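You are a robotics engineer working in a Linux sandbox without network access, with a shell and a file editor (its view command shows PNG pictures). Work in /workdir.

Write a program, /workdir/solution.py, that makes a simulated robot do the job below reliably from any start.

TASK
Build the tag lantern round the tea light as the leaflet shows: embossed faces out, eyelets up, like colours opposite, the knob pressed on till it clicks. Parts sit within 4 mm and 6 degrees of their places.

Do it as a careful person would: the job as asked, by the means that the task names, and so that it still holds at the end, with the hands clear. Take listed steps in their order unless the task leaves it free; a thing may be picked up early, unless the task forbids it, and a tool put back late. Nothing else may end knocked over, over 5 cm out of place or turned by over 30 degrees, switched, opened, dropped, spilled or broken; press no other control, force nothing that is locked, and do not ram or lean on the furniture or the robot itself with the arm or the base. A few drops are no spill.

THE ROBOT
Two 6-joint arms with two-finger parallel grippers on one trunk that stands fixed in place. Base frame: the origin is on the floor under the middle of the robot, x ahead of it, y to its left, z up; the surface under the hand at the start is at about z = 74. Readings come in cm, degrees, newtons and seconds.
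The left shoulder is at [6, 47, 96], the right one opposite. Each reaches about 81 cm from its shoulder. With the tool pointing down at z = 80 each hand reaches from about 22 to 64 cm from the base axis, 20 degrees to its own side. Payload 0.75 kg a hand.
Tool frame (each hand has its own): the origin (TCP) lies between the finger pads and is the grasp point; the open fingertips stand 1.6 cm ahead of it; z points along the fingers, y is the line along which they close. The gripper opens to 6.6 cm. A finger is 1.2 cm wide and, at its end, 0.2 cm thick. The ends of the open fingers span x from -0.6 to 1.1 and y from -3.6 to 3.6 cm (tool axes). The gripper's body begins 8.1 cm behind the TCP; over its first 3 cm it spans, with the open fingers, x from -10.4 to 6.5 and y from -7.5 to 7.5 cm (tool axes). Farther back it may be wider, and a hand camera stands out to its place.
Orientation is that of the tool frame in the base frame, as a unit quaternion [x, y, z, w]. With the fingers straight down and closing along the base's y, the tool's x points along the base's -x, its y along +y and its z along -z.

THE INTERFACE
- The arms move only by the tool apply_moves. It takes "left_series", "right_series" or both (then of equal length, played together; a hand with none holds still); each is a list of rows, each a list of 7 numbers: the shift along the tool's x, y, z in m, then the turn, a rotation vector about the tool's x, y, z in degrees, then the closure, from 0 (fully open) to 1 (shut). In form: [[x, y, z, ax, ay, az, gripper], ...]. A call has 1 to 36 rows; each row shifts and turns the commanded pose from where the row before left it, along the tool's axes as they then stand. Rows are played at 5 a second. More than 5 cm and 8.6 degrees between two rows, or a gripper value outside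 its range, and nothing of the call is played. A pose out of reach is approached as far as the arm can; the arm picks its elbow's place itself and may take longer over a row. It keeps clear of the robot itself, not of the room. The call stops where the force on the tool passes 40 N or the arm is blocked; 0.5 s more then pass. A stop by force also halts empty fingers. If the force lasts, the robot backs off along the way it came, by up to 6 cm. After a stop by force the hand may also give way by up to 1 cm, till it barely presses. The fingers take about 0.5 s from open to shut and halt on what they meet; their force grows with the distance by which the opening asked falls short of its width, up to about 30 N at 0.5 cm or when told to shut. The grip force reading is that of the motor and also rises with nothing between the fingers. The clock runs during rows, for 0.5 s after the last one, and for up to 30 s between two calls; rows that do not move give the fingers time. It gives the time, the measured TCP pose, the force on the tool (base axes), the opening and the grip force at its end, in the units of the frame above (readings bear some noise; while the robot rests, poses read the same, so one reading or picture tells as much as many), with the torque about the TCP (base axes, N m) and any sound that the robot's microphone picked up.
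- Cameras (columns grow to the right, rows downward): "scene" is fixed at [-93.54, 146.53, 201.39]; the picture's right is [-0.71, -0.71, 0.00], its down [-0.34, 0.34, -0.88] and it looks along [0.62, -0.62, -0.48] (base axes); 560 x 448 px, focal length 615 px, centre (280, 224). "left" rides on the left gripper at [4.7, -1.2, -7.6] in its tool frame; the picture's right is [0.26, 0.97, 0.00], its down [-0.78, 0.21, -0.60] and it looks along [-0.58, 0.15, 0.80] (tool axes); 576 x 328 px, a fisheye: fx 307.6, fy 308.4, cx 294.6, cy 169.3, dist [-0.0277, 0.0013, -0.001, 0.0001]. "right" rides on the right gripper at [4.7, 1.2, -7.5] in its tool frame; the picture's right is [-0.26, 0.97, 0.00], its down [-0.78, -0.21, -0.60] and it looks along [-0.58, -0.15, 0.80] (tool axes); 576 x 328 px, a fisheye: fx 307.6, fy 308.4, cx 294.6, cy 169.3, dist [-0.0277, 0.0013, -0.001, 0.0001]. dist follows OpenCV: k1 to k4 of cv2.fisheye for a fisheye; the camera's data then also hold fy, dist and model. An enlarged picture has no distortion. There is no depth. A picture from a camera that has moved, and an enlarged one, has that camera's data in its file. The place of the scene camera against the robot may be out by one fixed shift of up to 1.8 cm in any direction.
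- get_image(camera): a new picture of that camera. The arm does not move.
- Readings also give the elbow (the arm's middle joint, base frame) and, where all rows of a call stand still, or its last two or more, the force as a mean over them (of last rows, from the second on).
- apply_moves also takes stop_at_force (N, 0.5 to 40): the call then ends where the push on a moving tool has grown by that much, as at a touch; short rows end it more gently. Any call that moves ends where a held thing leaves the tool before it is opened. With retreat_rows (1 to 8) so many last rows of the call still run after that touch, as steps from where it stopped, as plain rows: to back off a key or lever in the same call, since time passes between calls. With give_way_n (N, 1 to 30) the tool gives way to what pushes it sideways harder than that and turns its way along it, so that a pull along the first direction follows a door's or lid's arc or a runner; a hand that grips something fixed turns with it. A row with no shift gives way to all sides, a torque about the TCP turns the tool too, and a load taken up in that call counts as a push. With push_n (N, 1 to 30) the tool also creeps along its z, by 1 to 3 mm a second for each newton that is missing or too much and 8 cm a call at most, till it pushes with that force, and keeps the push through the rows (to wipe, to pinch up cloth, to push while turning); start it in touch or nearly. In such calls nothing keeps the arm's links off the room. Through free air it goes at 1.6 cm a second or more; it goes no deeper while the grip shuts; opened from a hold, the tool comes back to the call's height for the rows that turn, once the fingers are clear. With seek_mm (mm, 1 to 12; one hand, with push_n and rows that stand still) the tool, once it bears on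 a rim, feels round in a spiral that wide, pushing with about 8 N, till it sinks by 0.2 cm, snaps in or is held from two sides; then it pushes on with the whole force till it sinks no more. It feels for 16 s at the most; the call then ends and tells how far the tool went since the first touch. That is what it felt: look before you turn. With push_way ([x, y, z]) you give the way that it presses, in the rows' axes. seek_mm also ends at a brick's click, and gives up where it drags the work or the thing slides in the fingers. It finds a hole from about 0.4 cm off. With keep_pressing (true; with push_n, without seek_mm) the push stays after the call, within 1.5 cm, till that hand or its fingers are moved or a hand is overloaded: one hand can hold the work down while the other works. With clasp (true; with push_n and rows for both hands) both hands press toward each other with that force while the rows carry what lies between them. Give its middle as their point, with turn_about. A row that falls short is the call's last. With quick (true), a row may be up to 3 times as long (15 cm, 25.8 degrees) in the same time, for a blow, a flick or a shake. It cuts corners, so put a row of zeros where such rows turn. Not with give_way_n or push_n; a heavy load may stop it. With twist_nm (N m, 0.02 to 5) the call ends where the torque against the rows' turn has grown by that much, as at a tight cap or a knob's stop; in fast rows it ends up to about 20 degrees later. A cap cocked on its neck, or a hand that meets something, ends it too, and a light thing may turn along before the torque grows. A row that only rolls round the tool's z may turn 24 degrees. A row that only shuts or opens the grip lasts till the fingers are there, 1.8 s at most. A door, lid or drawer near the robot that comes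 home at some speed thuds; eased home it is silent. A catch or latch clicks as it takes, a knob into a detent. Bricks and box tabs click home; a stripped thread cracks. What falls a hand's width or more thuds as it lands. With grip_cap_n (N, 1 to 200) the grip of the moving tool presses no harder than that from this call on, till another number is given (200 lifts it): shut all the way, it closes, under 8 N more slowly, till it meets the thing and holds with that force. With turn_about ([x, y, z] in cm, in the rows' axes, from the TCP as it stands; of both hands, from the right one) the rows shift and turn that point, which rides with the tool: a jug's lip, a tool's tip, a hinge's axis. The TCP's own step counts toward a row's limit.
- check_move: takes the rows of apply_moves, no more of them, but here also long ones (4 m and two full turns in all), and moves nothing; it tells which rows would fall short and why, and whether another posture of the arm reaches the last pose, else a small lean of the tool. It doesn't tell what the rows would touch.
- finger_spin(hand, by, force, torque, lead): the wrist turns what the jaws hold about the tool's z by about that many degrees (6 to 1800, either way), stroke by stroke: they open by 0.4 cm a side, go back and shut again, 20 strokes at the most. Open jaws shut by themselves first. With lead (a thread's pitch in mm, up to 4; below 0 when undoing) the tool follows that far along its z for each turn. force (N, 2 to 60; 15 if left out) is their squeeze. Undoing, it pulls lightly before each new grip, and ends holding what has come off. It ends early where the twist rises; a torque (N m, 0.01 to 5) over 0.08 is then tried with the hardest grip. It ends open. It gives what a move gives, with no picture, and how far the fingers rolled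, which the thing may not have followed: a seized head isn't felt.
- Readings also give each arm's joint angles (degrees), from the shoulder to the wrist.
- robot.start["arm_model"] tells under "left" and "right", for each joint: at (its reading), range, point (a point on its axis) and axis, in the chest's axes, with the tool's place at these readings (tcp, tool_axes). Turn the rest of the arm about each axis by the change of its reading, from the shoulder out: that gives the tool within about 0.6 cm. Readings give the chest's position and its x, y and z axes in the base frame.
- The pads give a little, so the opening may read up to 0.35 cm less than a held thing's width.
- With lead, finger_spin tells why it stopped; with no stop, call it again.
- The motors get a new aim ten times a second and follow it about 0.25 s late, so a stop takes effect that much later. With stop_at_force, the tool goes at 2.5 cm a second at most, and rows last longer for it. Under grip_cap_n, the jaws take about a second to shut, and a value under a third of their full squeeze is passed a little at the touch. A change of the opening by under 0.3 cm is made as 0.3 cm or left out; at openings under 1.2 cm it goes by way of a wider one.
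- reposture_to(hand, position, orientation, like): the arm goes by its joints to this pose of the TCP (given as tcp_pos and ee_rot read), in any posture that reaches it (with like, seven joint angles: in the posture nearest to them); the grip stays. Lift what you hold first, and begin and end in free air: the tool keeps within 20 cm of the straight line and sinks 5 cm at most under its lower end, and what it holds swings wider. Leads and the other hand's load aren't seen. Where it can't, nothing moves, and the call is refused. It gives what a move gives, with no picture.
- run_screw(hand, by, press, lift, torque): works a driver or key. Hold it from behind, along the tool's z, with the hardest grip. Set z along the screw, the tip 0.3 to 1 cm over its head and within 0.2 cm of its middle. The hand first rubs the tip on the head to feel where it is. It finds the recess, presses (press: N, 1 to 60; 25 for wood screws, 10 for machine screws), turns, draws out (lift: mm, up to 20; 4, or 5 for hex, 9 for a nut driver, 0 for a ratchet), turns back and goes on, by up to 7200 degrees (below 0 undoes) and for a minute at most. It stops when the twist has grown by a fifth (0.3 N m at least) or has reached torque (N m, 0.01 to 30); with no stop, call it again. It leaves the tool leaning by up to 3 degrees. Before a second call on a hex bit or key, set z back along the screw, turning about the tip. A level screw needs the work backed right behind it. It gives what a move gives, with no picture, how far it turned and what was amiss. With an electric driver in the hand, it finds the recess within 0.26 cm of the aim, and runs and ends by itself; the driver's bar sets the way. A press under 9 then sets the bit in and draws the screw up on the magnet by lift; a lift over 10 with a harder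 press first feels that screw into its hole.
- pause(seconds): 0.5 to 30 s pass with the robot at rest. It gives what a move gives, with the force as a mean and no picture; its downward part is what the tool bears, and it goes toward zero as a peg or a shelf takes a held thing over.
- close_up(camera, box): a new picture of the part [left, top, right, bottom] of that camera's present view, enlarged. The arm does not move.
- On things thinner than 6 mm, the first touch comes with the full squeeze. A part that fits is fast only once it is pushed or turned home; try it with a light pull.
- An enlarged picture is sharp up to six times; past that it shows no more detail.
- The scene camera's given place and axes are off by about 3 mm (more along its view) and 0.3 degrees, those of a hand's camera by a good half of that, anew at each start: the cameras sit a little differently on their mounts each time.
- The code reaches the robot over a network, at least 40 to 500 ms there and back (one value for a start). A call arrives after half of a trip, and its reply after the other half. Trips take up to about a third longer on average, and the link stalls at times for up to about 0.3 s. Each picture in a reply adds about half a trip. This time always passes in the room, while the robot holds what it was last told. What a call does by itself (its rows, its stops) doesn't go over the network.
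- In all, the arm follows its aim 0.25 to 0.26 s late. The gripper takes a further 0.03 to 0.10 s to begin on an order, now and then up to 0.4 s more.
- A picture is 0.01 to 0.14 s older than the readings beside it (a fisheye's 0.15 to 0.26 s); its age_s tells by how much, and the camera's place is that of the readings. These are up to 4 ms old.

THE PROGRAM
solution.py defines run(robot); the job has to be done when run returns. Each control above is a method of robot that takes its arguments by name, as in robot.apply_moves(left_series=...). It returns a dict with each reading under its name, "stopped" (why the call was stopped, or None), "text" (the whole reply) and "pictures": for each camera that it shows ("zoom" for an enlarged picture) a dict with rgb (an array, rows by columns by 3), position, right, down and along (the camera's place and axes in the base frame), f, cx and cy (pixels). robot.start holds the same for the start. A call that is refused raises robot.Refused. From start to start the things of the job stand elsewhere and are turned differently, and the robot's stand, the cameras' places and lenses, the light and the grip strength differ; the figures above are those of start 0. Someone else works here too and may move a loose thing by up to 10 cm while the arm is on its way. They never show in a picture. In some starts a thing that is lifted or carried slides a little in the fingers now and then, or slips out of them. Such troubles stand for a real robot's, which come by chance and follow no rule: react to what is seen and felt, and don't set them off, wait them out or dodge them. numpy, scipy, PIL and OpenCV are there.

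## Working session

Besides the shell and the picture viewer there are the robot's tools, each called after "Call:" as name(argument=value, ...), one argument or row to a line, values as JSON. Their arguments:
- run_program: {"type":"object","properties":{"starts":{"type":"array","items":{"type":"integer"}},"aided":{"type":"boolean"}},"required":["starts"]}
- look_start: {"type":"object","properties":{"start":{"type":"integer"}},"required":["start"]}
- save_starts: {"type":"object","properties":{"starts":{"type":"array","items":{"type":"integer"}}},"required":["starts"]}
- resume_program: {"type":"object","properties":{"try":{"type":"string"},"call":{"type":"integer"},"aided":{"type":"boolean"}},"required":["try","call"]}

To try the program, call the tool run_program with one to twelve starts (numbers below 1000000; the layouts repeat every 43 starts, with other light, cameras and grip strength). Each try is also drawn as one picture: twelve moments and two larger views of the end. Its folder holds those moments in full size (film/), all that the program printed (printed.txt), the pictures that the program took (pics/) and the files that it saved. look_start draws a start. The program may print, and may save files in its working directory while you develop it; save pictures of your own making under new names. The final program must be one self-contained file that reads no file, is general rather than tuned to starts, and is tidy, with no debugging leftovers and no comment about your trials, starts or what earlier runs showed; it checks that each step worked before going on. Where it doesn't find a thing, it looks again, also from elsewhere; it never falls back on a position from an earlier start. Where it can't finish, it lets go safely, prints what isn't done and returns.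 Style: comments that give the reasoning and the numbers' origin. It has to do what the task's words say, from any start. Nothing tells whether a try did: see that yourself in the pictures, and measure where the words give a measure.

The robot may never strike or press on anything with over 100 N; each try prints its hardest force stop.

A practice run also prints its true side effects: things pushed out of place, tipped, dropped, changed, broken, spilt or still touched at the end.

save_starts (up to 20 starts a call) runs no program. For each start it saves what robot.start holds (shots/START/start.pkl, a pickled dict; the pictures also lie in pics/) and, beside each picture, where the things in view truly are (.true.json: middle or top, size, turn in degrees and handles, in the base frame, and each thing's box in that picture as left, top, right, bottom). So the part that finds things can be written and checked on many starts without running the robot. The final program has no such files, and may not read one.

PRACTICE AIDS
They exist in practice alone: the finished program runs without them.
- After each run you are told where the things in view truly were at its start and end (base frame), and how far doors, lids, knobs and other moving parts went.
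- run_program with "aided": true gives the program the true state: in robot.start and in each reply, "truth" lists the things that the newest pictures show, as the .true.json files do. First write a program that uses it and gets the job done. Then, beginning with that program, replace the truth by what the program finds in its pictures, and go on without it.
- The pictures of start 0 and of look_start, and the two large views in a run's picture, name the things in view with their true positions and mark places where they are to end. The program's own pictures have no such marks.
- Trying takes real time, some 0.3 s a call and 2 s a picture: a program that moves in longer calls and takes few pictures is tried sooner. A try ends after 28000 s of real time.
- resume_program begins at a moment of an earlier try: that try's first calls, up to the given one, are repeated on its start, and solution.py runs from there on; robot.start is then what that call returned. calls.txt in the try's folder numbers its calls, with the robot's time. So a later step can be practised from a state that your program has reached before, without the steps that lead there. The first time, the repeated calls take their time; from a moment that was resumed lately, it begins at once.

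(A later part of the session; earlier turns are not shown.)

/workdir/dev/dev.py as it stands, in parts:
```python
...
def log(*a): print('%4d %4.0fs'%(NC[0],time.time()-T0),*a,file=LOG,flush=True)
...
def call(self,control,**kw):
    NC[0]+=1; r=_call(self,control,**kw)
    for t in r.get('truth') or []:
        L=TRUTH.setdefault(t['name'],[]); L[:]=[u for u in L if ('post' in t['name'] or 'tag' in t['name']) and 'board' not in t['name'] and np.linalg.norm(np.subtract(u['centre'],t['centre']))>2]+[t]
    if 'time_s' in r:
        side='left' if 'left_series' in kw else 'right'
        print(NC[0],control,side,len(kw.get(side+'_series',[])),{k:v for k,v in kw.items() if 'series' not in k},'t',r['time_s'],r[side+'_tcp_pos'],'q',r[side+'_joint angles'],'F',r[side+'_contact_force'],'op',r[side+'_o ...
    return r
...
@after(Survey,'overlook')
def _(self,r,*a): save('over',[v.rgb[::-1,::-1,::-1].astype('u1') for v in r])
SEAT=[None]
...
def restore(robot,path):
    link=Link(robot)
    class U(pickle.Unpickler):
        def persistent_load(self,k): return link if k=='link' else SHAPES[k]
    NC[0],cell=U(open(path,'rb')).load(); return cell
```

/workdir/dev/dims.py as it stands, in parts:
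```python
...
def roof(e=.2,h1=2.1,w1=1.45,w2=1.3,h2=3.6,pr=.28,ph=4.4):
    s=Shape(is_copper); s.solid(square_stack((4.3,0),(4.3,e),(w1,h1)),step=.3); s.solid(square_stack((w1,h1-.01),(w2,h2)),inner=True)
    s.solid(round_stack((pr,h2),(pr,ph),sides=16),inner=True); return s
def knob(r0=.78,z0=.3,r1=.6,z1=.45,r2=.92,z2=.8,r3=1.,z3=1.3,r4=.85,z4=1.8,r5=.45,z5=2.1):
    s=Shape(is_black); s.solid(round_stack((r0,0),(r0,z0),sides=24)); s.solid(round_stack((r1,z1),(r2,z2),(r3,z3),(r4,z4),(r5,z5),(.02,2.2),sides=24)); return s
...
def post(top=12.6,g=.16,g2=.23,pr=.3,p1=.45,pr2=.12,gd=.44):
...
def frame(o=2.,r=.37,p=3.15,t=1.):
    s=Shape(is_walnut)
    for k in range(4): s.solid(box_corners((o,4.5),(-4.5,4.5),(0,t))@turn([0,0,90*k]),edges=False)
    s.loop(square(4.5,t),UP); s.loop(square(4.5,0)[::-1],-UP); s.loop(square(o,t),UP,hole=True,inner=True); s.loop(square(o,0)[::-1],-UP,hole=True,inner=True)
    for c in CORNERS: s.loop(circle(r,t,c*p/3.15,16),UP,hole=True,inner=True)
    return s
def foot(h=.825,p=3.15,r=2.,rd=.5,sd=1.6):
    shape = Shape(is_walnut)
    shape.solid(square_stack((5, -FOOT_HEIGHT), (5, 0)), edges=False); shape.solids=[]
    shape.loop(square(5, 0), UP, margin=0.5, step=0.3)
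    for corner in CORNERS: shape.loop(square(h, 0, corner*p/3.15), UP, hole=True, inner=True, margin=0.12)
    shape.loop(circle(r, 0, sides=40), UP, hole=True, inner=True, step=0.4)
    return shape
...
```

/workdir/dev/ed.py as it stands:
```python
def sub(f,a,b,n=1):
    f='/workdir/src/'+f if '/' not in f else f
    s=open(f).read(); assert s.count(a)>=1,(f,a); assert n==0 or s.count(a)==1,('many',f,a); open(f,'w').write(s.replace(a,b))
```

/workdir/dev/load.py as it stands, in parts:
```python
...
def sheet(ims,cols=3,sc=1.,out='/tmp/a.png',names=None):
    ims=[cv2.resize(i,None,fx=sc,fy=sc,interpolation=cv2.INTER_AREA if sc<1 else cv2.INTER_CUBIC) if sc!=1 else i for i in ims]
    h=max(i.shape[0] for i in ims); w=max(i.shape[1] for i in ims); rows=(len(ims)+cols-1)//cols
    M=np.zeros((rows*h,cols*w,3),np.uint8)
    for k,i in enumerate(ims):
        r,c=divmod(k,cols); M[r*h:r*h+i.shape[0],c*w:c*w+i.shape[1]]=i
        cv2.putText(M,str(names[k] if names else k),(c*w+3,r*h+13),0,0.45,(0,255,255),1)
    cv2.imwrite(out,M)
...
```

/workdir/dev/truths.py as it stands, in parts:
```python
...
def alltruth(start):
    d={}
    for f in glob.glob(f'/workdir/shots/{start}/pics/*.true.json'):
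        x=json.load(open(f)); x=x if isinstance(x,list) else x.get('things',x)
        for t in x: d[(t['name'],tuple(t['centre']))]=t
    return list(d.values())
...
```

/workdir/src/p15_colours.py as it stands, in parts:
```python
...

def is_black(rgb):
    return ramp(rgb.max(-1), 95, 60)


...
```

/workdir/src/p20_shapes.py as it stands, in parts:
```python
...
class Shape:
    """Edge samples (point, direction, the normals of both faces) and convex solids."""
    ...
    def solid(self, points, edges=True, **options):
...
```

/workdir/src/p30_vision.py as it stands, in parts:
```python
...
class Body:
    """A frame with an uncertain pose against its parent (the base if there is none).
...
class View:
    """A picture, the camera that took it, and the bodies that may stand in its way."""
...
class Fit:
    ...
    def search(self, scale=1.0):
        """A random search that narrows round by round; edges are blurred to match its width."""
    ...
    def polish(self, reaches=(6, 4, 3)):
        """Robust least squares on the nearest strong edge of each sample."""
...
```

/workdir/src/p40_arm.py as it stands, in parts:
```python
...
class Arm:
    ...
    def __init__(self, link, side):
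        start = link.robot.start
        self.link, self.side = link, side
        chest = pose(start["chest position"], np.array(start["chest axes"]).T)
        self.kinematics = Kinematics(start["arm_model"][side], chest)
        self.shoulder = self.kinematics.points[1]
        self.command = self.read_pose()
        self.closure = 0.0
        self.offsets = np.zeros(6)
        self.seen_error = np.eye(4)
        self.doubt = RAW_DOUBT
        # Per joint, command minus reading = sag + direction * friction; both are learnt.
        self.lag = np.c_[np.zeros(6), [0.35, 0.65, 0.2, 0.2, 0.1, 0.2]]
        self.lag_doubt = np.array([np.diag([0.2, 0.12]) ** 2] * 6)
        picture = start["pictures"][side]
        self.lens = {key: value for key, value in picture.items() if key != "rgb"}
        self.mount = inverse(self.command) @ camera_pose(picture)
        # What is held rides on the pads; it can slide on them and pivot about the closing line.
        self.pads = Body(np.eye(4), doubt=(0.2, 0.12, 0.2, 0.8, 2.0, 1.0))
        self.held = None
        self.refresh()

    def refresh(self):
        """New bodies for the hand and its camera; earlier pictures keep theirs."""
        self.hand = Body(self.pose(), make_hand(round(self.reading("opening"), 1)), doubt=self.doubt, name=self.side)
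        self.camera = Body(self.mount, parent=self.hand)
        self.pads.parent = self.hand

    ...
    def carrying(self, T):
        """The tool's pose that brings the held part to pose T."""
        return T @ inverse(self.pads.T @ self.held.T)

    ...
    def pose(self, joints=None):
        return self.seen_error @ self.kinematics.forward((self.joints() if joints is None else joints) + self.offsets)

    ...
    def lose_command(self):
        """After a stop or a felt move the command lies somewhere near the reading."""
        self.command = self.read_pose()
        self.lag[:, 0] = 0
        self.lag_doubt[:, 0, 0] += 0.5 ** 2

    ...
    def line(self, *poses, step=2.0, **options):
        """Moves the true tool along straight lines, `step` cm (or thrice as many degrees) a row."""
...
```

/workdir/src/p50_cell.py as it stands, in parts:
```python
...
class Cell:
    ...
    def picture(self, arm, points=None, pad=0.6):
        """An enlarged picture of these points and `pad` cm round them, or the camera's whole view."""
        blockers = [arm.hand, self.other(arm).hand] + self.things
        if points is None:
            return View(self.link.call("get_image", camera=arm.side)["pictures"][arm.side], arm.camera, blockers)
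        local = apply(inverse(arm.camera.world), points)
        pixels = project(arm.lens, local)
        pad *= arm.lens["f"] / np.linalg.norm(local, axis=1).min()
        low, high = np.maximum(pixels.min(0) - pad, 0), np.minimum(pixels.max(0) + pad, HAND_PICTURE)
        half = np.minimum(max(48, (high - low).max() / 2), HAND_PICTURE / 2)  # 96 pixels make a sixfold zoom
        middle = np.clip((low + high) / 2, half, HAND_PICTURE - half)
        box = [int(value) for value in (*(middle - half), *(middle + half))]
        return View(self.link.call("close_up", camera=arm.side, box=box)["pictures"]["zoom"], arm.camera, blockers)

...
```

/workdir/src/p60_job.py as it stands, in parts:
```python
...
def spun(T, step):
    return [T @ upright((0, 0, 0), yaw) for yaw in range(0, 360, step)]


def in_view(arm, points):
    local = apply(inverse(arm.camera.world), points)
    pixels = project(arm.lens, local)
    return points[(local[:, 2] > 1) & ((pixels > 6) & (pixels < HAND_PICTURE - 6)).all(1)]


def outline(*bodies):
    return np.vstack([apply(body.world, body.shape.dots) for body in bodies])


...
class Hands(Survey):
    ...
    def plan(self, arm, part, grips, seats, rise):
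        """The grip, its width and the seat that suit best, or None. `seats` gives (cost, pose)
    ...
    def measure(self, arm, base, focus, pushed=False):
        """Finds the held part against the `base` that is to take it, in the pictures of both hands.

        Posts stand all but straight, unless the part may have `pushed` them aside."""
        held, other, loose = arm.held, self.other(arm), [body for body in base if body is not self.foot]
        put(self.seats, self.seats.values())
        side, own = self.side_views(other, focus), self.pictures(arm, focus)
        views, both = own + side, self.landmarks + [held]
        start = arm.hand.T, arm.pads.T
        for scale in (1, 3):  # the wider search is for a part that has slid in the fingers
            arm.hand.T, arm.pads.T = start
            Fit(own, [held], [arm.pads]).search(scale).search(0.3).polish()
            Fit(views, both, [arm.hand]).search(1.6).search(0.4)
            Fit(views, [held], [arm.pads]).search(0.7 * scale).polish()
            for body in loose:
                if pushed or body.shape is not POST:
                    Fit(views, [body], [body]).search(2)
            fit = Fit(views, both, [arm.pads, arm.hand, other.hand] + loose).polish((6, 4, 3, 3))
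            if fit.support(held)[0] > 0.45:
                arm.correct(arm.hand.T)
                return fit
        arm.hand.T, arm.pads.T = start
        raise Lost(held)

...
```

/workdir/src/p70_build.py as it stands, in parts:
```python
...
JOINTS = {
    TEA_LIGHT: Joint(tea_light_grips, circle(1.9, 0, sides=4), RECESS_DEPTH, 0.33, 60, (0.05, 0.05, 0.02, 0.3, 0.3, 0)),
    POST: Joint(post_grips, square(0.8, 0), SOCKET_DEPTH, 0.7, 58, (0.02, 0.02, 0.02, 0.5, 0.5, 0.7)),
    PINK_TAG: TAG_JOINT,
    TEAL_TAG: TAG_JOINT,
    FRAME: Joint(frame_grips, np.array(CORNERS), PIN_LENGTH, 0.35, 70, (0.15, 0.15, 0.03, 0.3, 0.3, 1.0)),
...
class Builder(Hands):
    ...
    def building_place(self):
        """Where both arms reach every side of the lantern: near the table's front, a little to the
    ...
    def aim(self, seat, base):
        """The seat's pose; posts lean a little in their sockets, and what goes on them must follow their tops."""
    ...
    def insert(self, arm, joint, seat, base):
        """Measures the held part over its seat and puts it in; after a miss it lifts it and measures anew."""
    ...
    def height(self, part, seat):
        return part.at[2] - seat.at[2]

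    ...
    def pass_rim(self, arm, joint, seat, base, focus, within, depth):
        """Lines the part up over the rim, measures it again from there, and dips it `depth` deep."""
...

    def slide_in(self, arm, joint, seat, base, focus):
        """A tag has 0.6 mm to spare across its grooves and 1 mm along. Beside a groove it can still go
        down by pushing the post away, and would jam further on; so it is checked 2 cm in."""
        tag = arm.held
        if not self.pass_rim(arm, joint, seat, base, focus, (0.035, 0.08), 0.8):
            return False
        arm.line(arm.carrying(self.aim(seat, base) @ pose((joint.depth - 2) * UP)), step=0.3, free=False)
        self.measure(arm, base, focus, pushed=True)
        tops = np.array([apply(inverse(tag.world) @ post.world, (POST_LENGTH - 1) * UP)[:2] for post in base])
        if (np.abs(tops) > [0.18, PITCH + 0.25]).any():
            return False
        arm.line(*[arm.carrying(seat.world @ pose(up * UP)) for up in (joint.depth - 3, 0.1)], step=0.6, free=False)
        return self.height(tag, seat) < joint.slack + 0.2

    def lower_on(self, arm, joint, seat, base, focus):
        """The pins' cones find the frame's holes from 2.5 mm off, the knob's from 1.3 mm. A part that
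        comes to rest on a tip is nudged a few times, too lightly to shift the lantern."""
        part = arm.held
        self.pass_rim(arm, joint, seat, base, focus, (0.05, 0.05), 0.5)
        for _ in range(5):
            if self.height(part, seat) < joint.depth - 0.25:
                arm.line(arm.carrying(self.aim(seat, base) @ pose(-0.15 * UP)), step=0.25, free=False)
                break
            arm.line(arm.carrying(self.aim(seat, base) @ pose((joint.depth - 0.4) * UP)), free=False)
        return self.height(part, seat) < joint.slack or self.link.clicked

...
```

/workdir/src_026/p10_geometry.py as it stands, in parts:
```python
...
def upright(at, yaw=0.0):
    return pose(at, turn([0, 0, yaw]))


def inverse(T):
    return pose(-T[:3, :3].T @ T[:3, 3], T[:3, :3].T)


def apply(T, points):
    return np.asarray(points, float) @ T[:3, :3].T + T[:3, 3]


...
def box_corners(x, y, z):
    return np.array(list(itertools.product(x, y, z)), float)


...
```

View /tmp/a.png

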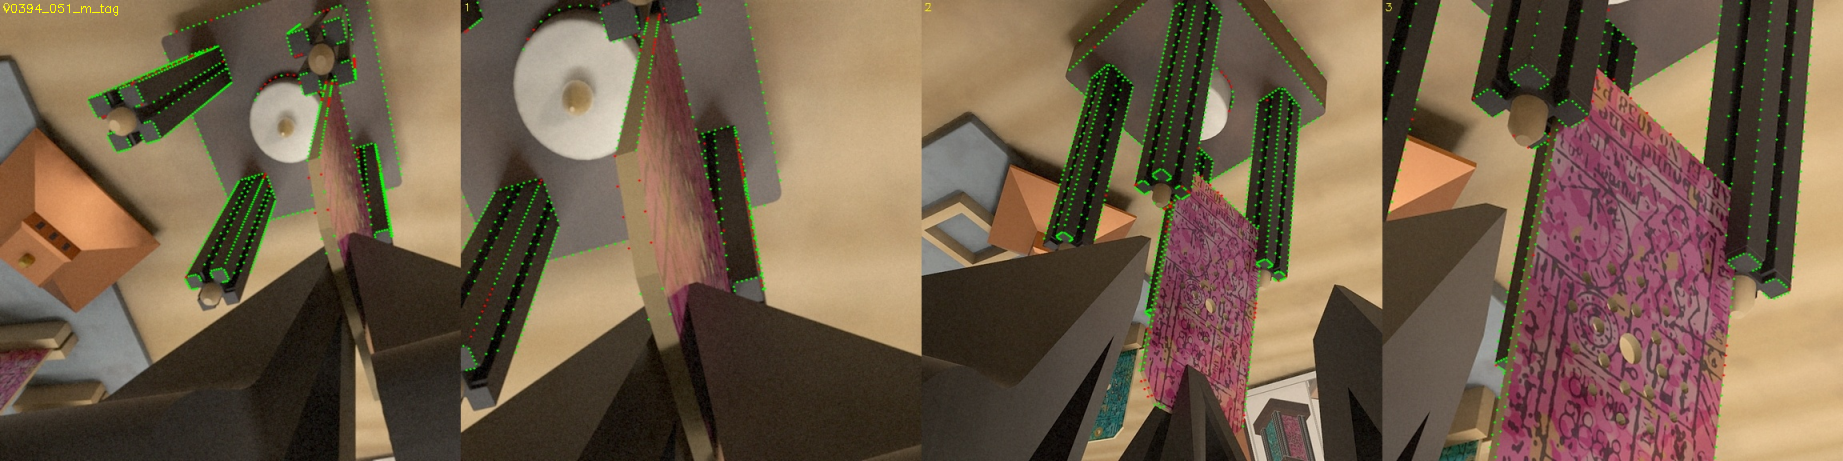

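```bash
cd /workdir && cp solution.py dev/full.py && cat > solution.py <<'E'
import sys; sys.path.insert(0,'/workdir/dev')
from dev import *
def run(robot):
    try:
        c=restore(robot,'/workdir/runs/030_start0/cp_rec398.pkl')
        for a in (c.left,c.right): a.lose_command(); a.refresh()
        tag=c.right.held
        log([(t['name'],t['centre'],t['yaw'],t['tilt']) for t in robot.start.get('truth',[]) if t['centre'][0]<42 and abs(t['centre'][1])<12])
        ims=[]
        for a in (c.left,c.right):
            ims.append(c.picture(a,in_view(a,outline(tag,*c.built))).rgb)
        for y in (-2.7,2.7):
            ims.append(c.picture(c.left,apply(tag.world,[[0,y,0]]),1.5).rgb)
        sheet([((i[:,:,::-1]/255)**.6*255).astype('u1') for i in ims],4,.8,out='/workdir/j.png')
        log([(t['name'],t['centre'],t['yaw'],t['tilt']) for L in TRUTH.values() for t in L if t['centre'][0]<42 and abs(t['centre'][1])<12])
    except Exception: log(traceback.format_exc())
E
```

```text
(no output)
```

Call:
resume_program(
  try="030_start0",
  call=395,
  aided=true,
)

```text
start 0: the program ran to its end; ended at 638 s after 4 calls; force stops 0; side effects: lantern tag is still touched; lantern tag does not stay where it was left; picture: runs/031_start0/film.png
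truly, at the start (base frame, cm): lantern foot middle [44.9, -7.2, 75.1], turned 161.0 degrees; battery tea light middle [33.1, 18.2, 76.6], turned -55.0 degrees; grooved post middle [55.2, 28.2, 81.5], turned -96.0 degrees; grooved post middle [54.5, 22.2, 81.5], turned -96.0 degrees; grooved post middle [53.9, 16.3, 81.5], turned -96.0 degrees; grooved post middle [53.2, 10.3, 81.5], turned -96.0 degrees; pink pierced tag middle [49.0, -28.0, 80.2], turned -90.0 degrees; teal pierced tag middle [49.0, -39.0, 80.2], turned -90.0 degrees; pink pierced tag middle [55.0, -39.0, 80.2], turned -90.0 degrees; teal pierced tag middle [55.0, -28.0, 80.2], turned -90.0 degrees; lantern top frame middle [44.7, 21.8, 75.8], turned 118.0 degrees; copper roof middle [41.0, -21.5, 77.4], turned 121.0 degrees; roof knob middle [52.1, -34.2, 75.9], turned -27.0 degrees; lantern tag board middle [45.0, -33.5, 75.5], turned -90.0 degrees; inking leaflet middle [68.0, 86.0, 85.3], turned -90.0 degrees
truly, at the end (base frame, cm): lantern foot middle [35.9, -5.9, 75.1], turned -172.0 degrees; battery tea light middle [36.0, -6.0, 77.5], turned -36.0 degrees; grooved post middle [32.0, -3.3, 81.3], turned -171.0 degrees; grooved post middle [38.9, -2.1, 81.3], turned -172.0 degrees; grooved post middle [33.3, -9.5, 81.3], turned -171.0 degrees; grooved post middle [39.5, -8.6, 81.3], turned -172.0 degrees; pink pierced tag middle [48.9, -28.0, 80.2], turned -90.0 degrees; teal pierced tag middle [48.9, -39.0, 80.2], turned -90.0 degrees; pink pierced tag middle [35.6, -2.7, 82.7], turned -171.0 degrees; teal pierced tag middle [54.9, -28.0, 80.2], turned -90.0 degrees; lantern top frame middle [44.4, 22.0, 75.8], turned 118.0 degrees; copper roof middle [40.9, -21.5, 77.4], turned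 120.0 degrees; lantern post board middle [45.4, 20.4, 75.1], turned -97.0 degrees; lantern tag board middle [44.9, -33.5, 75.5], turned -90.0 degrees; lantern leaflet middle [77.2, -10.2, 87.3], turned -81.0 degrees
```

```bash
cd /workdir && cat runs/031_start0/log.txt | cut -c1-700; ls j.png
```

```text
 398  215s [('lantern foot', [35.9, -5.9, 75.1], -172.0, 0), ('battery tea light', [36.0, -6.0, 77.5], -36.0, 0), ('grooved post', [32.0, -3.3, 81.3], -171.0, 3), ('grooved post', [38.9, -2.1, 81.3], -172.0, 4), ('grooved post', [33.3, -9.5, 81.3], -171.0, 0), ('grooved post', [39.5, -8.6, 81.3], -172.0, 0), ('pink pierced tag', [35.6, -2.6, 82.7], -171.0, 90)]
 402  218s [('lantern foot', [35.9, -5.9, 75.1], -172.0, 0), ('battery tea light', [36.0, -6.0, 77.5], -36.0, 0), ('grooved post', [32.0, -3.3, 81.3], -171.0, 3), ('grooved post', [38.9, -2.1, 81.3], -172.0, 4), ('grooved post', [33.3, -9.5, 81.3], -171.0, 0), ('grooved post', [39.5, -8.6, 81.3], -172.0, 0), ('pink pierced tag', [35.6, -2.6, 82.7], -171.0, 90)]
j.png
```

View /workdir/j.png

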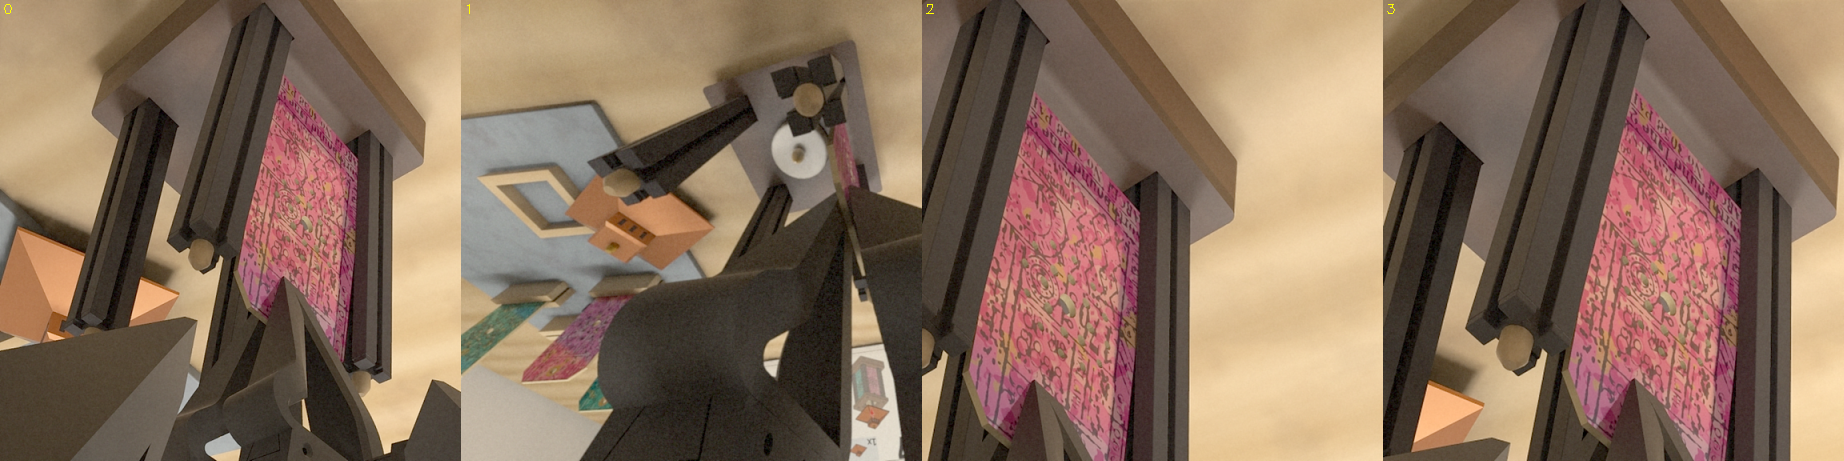

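```bash
cd /workdir && cp dev/full.py solution.py && cat > /tmp/e.py <<'E'
import sys; sys.path.insert(0,'/workdir/dev')
from ed import sub
def cut(f,a,b,new):
    f='/workdir/src/'+f; s=open(f).read(); i=s.index(a); j=s.index(b,i) if b else len(s); open(f,'w').write(s[:i]+new+s[j:])
cut('p70_build.py','    def slide_in','    def lower_on','''    def slide_in(self, arm, joint, seat, base, focus):
        """A tag has 0.6 mm to spare across its grooves and 1 mm along. Beside a groove it can still go
        down by splaying the posts, and would wedge 1 cm over the foot. So it is checked 7 cm in: there
        such posts stand 5 mm too far apart at the top, and still have play in their sockets."""
        tag = arm.held
        if not self.pass_rim(arm, joint, seat, base, focus, (0.035, 0.08), 0.8):
            return False
        arm.line(arm.carrying(self.aim(seat, base) @ pose((joint.depth - 2.5) * UP)), step=0.3, free=False)
        arm.line(arm.carrying(seat.world @ pose((joint.depth - 7) * UP)), step=0.5, free=False)
        self.measure(arm, base, focus, pushed=True)
        tops = np.array([apply(inverse(tag.world) @ post.world, (POST_LENGTH - 1) * UP)[:2] for post in base])
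        if np.abs(tops[:, 0]).max() > 0.22 or np.ptp(tops[:, 1]) > 2 * PITCH + 0.27:
            return False
        arm.line(arm.carrying(seat.world @ pose(0.1 * UP)), step=0.4, free=False)
        return self.height(tag, seat) < joint.slack + 0.2

''')
sub('p60_job.py','''                if pushed or body.shape is not POST:
                    Fit(views, [body], [body]).search(2)
''','''                if pushed or body.shape is not POST:
                    Fit(views, [body], [body]).search(3 if pushed else 2).search(1).polish()
''')
sub('p15_colours.py','''def is_black(''','''def white_balance(rgb, gain):
    """The gains that bring the lit table top to the colour for which these tests are made;
    in a picture with little of it, the gains so far."""
    pixels = rgb.reshape(-1, 3)[::7] + 1.0
    wood = pixels[(np.abs(pixels[:, 1:] / pixels[:, :1] - [0.78, 0.5]) < [0.13, 0.17]).all(1) & (pixels[:, 0] > 60)]
    if len(wood) < 0.15 * len(pixels):
        return gain
    low, high = np.percentile(wood[:, 0], [50, 90])
    return np.array([187, 146, 96]) / np.median(wood[(wood[:, 0] >= low) & (wood[:, 0] <= high)], axis=0)


def is_black(''')
sub('p50_cell.py','''            return View(self.link.call("get_image", camera=arm.side)["pictures"][arm.side], arm.camera, blockers)
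''','''            picture = self.link.call("get_image", camera=arm.side)["pictures"][arm.side]
            gain = white_balance(picture["rgb"], arm.gain)
            arm.gain = 0.7 * arm.gain + 0.3 * gain  # exposure changes with the view; enlarged pictures get the mean
            return View(picture, arm.camera, blockers, gain)
''')
sub('p50_cell.py','''["pictures"]["zoom"], arm.camera, blockers)''','''["pictures"]["zoom"], arm.camera, blockers, arm.gain)''')
sub('p40_arm.py','''        self.mount = inverse''','''        self.gain = white_balance(picture["rgb"], np.ones(3))
        self.mount = inverse''')
sub('/workdir/dev/dev.py',"v.rgb[::-1,::-1,::-1].astype('u1')","v.rgb[::-1,::-1,::-1].clip(0,255).astype('u1')")
E
python /tmp/e.py; cat dev/truths.py; cat > dev/feas.py <<'E'
"""a Builder whose things stand at their true places (tilts ignored)"""
import sys; sys.path.insert(0,'/workdir/dev')
from load import *
from truths import alltruth
def mock(s):
    class R: start=pickle.load(open(f'/workdir/shots/{s}/start.pkl','rb'))
    c=Builder(R); T=alltruth(s); T=T if isinstance(T,list) else [t for v in T.values() for t in (v if isinstance(v,list) else [v])]
    g=lambda k:[t for t in T if k in t['name']]
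    def at(k,dz): t=g(k)[0]; return upright(np.array(t['centre'])+dz*UP,t['yaw'])
    c.foot.T=at('foot',1.1); c.tea_light.T=at('tea',-1.8); c.frame.T=at('frame',-.5); c.roof.T=at('copper',-1.575); c.knob.T=at('knob',0)
    c.things=[c.foot,c.tea_light,c.frame,c.roof,c.knob]
    for key,shape,places in (('post board',POST_BOARD,POST_PLACES),('tag board',TAG_BOARD,TAG_PLACES)):
        if not g(key): return None
        t=g(key)[0]; b=Body(upright([*t['centre'][:2],BOARD_Z],t['yaw']+90),shape,name='board')
        ps=[Body(upright((x,y,0),180),POST if shape is POST_BOARD else PINK_TAG,b,name='post' if shape is POST_BOARD else 'tag') for x,y in places]
        c.things+=[b]+ps
        if shape is POST_BOARD: c.posts=ps
        else: c.tags=ps
    x=c.tags[0].parent.at[0]; c.table_front=x-19
    c.furniture.append(Body(np.eye(4),Shape().solid(np.vstack([box_corners((x+f,x+45),(-60,30),(z,)) for f,z in ((17,74),(23,101))]),edges=False)))
    return c
if __name__=='__main__':
  for s in range(32):
    c=mock(s)
    if c is None: print(s,'no truth'); continue
    c.foot.T=c.building_place(); out=[]
    rel=apply(inverse(c.posts[0].parent.T),c.tea_light.at)[:2]
    def ok(arm,part,z):
        j=JOINTS[part.shape]; offers=[(0,c.foot.T@S) for S in spun(pose(z*UP),90 if part.name in('frame','roof') else 30)]
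        r=c.plan(arm,part,j.grips(),lambda _:offers,j.depth+2); c.things.remove(part); return '' if r else 'NO '+part.name
    out.append(ok(c.left,c.tea_light,-.5))
    for p in c.posts+c.tags: c.things.remove(p)
    out+= [ok(c.left,c.frame,11),ok(c.right,c.roof,12),ok(c.right,c.knob,16.7)]
    print(s,rel.round(0),*[o for o in out if o],end=' | ')
E
cd dev && time python feas.py
```

```text
import json,glob,numpy as np
def alltruth(start):
    d={}
    for f in glob.glob(f'/workdir/shots/{start}/pics/*.true.json'):
        x=json.load(open(f)); x=x if isinstance(x,list) else x.get('things',x)
        for t in x: d[(t['name'],tuple(t['centre']))]=t
    return list(d.values())
if __name__=='__main__':
    for nm in ('foot','tea','frame','copper','knob','grooved','pierced','leaflet','board'):
        A=np.array([t['centre']+[t['tilt']] for s in range(32) for t in alltruth(s) if nm in t['name'] and not (nm=='leaflet' and t['centre'][1]>50)])
        print(nm,len(A),A.min(0),A.max(0))
    print({t['name'] for s in range(32) for t in alltruth(s)})
0 no truth
1 no truth
2 no truth
3 [-1. -5.] | 4 [-12. -14.] | 5 no truth
6 [ -6. -10.] | 7 [  7. -14.] | 8 [13. -6.] NO tea light | 9 [14.  6.] | 10 [-3. -2.] | 11 [ 3. -4.] | 12 [ 9. 14.] | 13 [-14.  11.] | 14 [-14.   6.] | 15 [ 1. -4.] | 16 [  4. -14.] | 17 no truth
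18 [ 9. 14.] | 19 no truth
20 no truth
21 [-1. -2.] | 22 [ -1. -10.] | 23 [ 14. -10.] NO tea light | 24 no truth
25 [-14.  -7.] | 26 [ -4. -13.] | 27 [-9. -8.] | 28 [-1. -5.] | 29 no truth
30 [ -1. -12.] | 31 [ -8. -14.] | 
real	0m10.681s
user	0m10.644s
sys	0m0.096s
```

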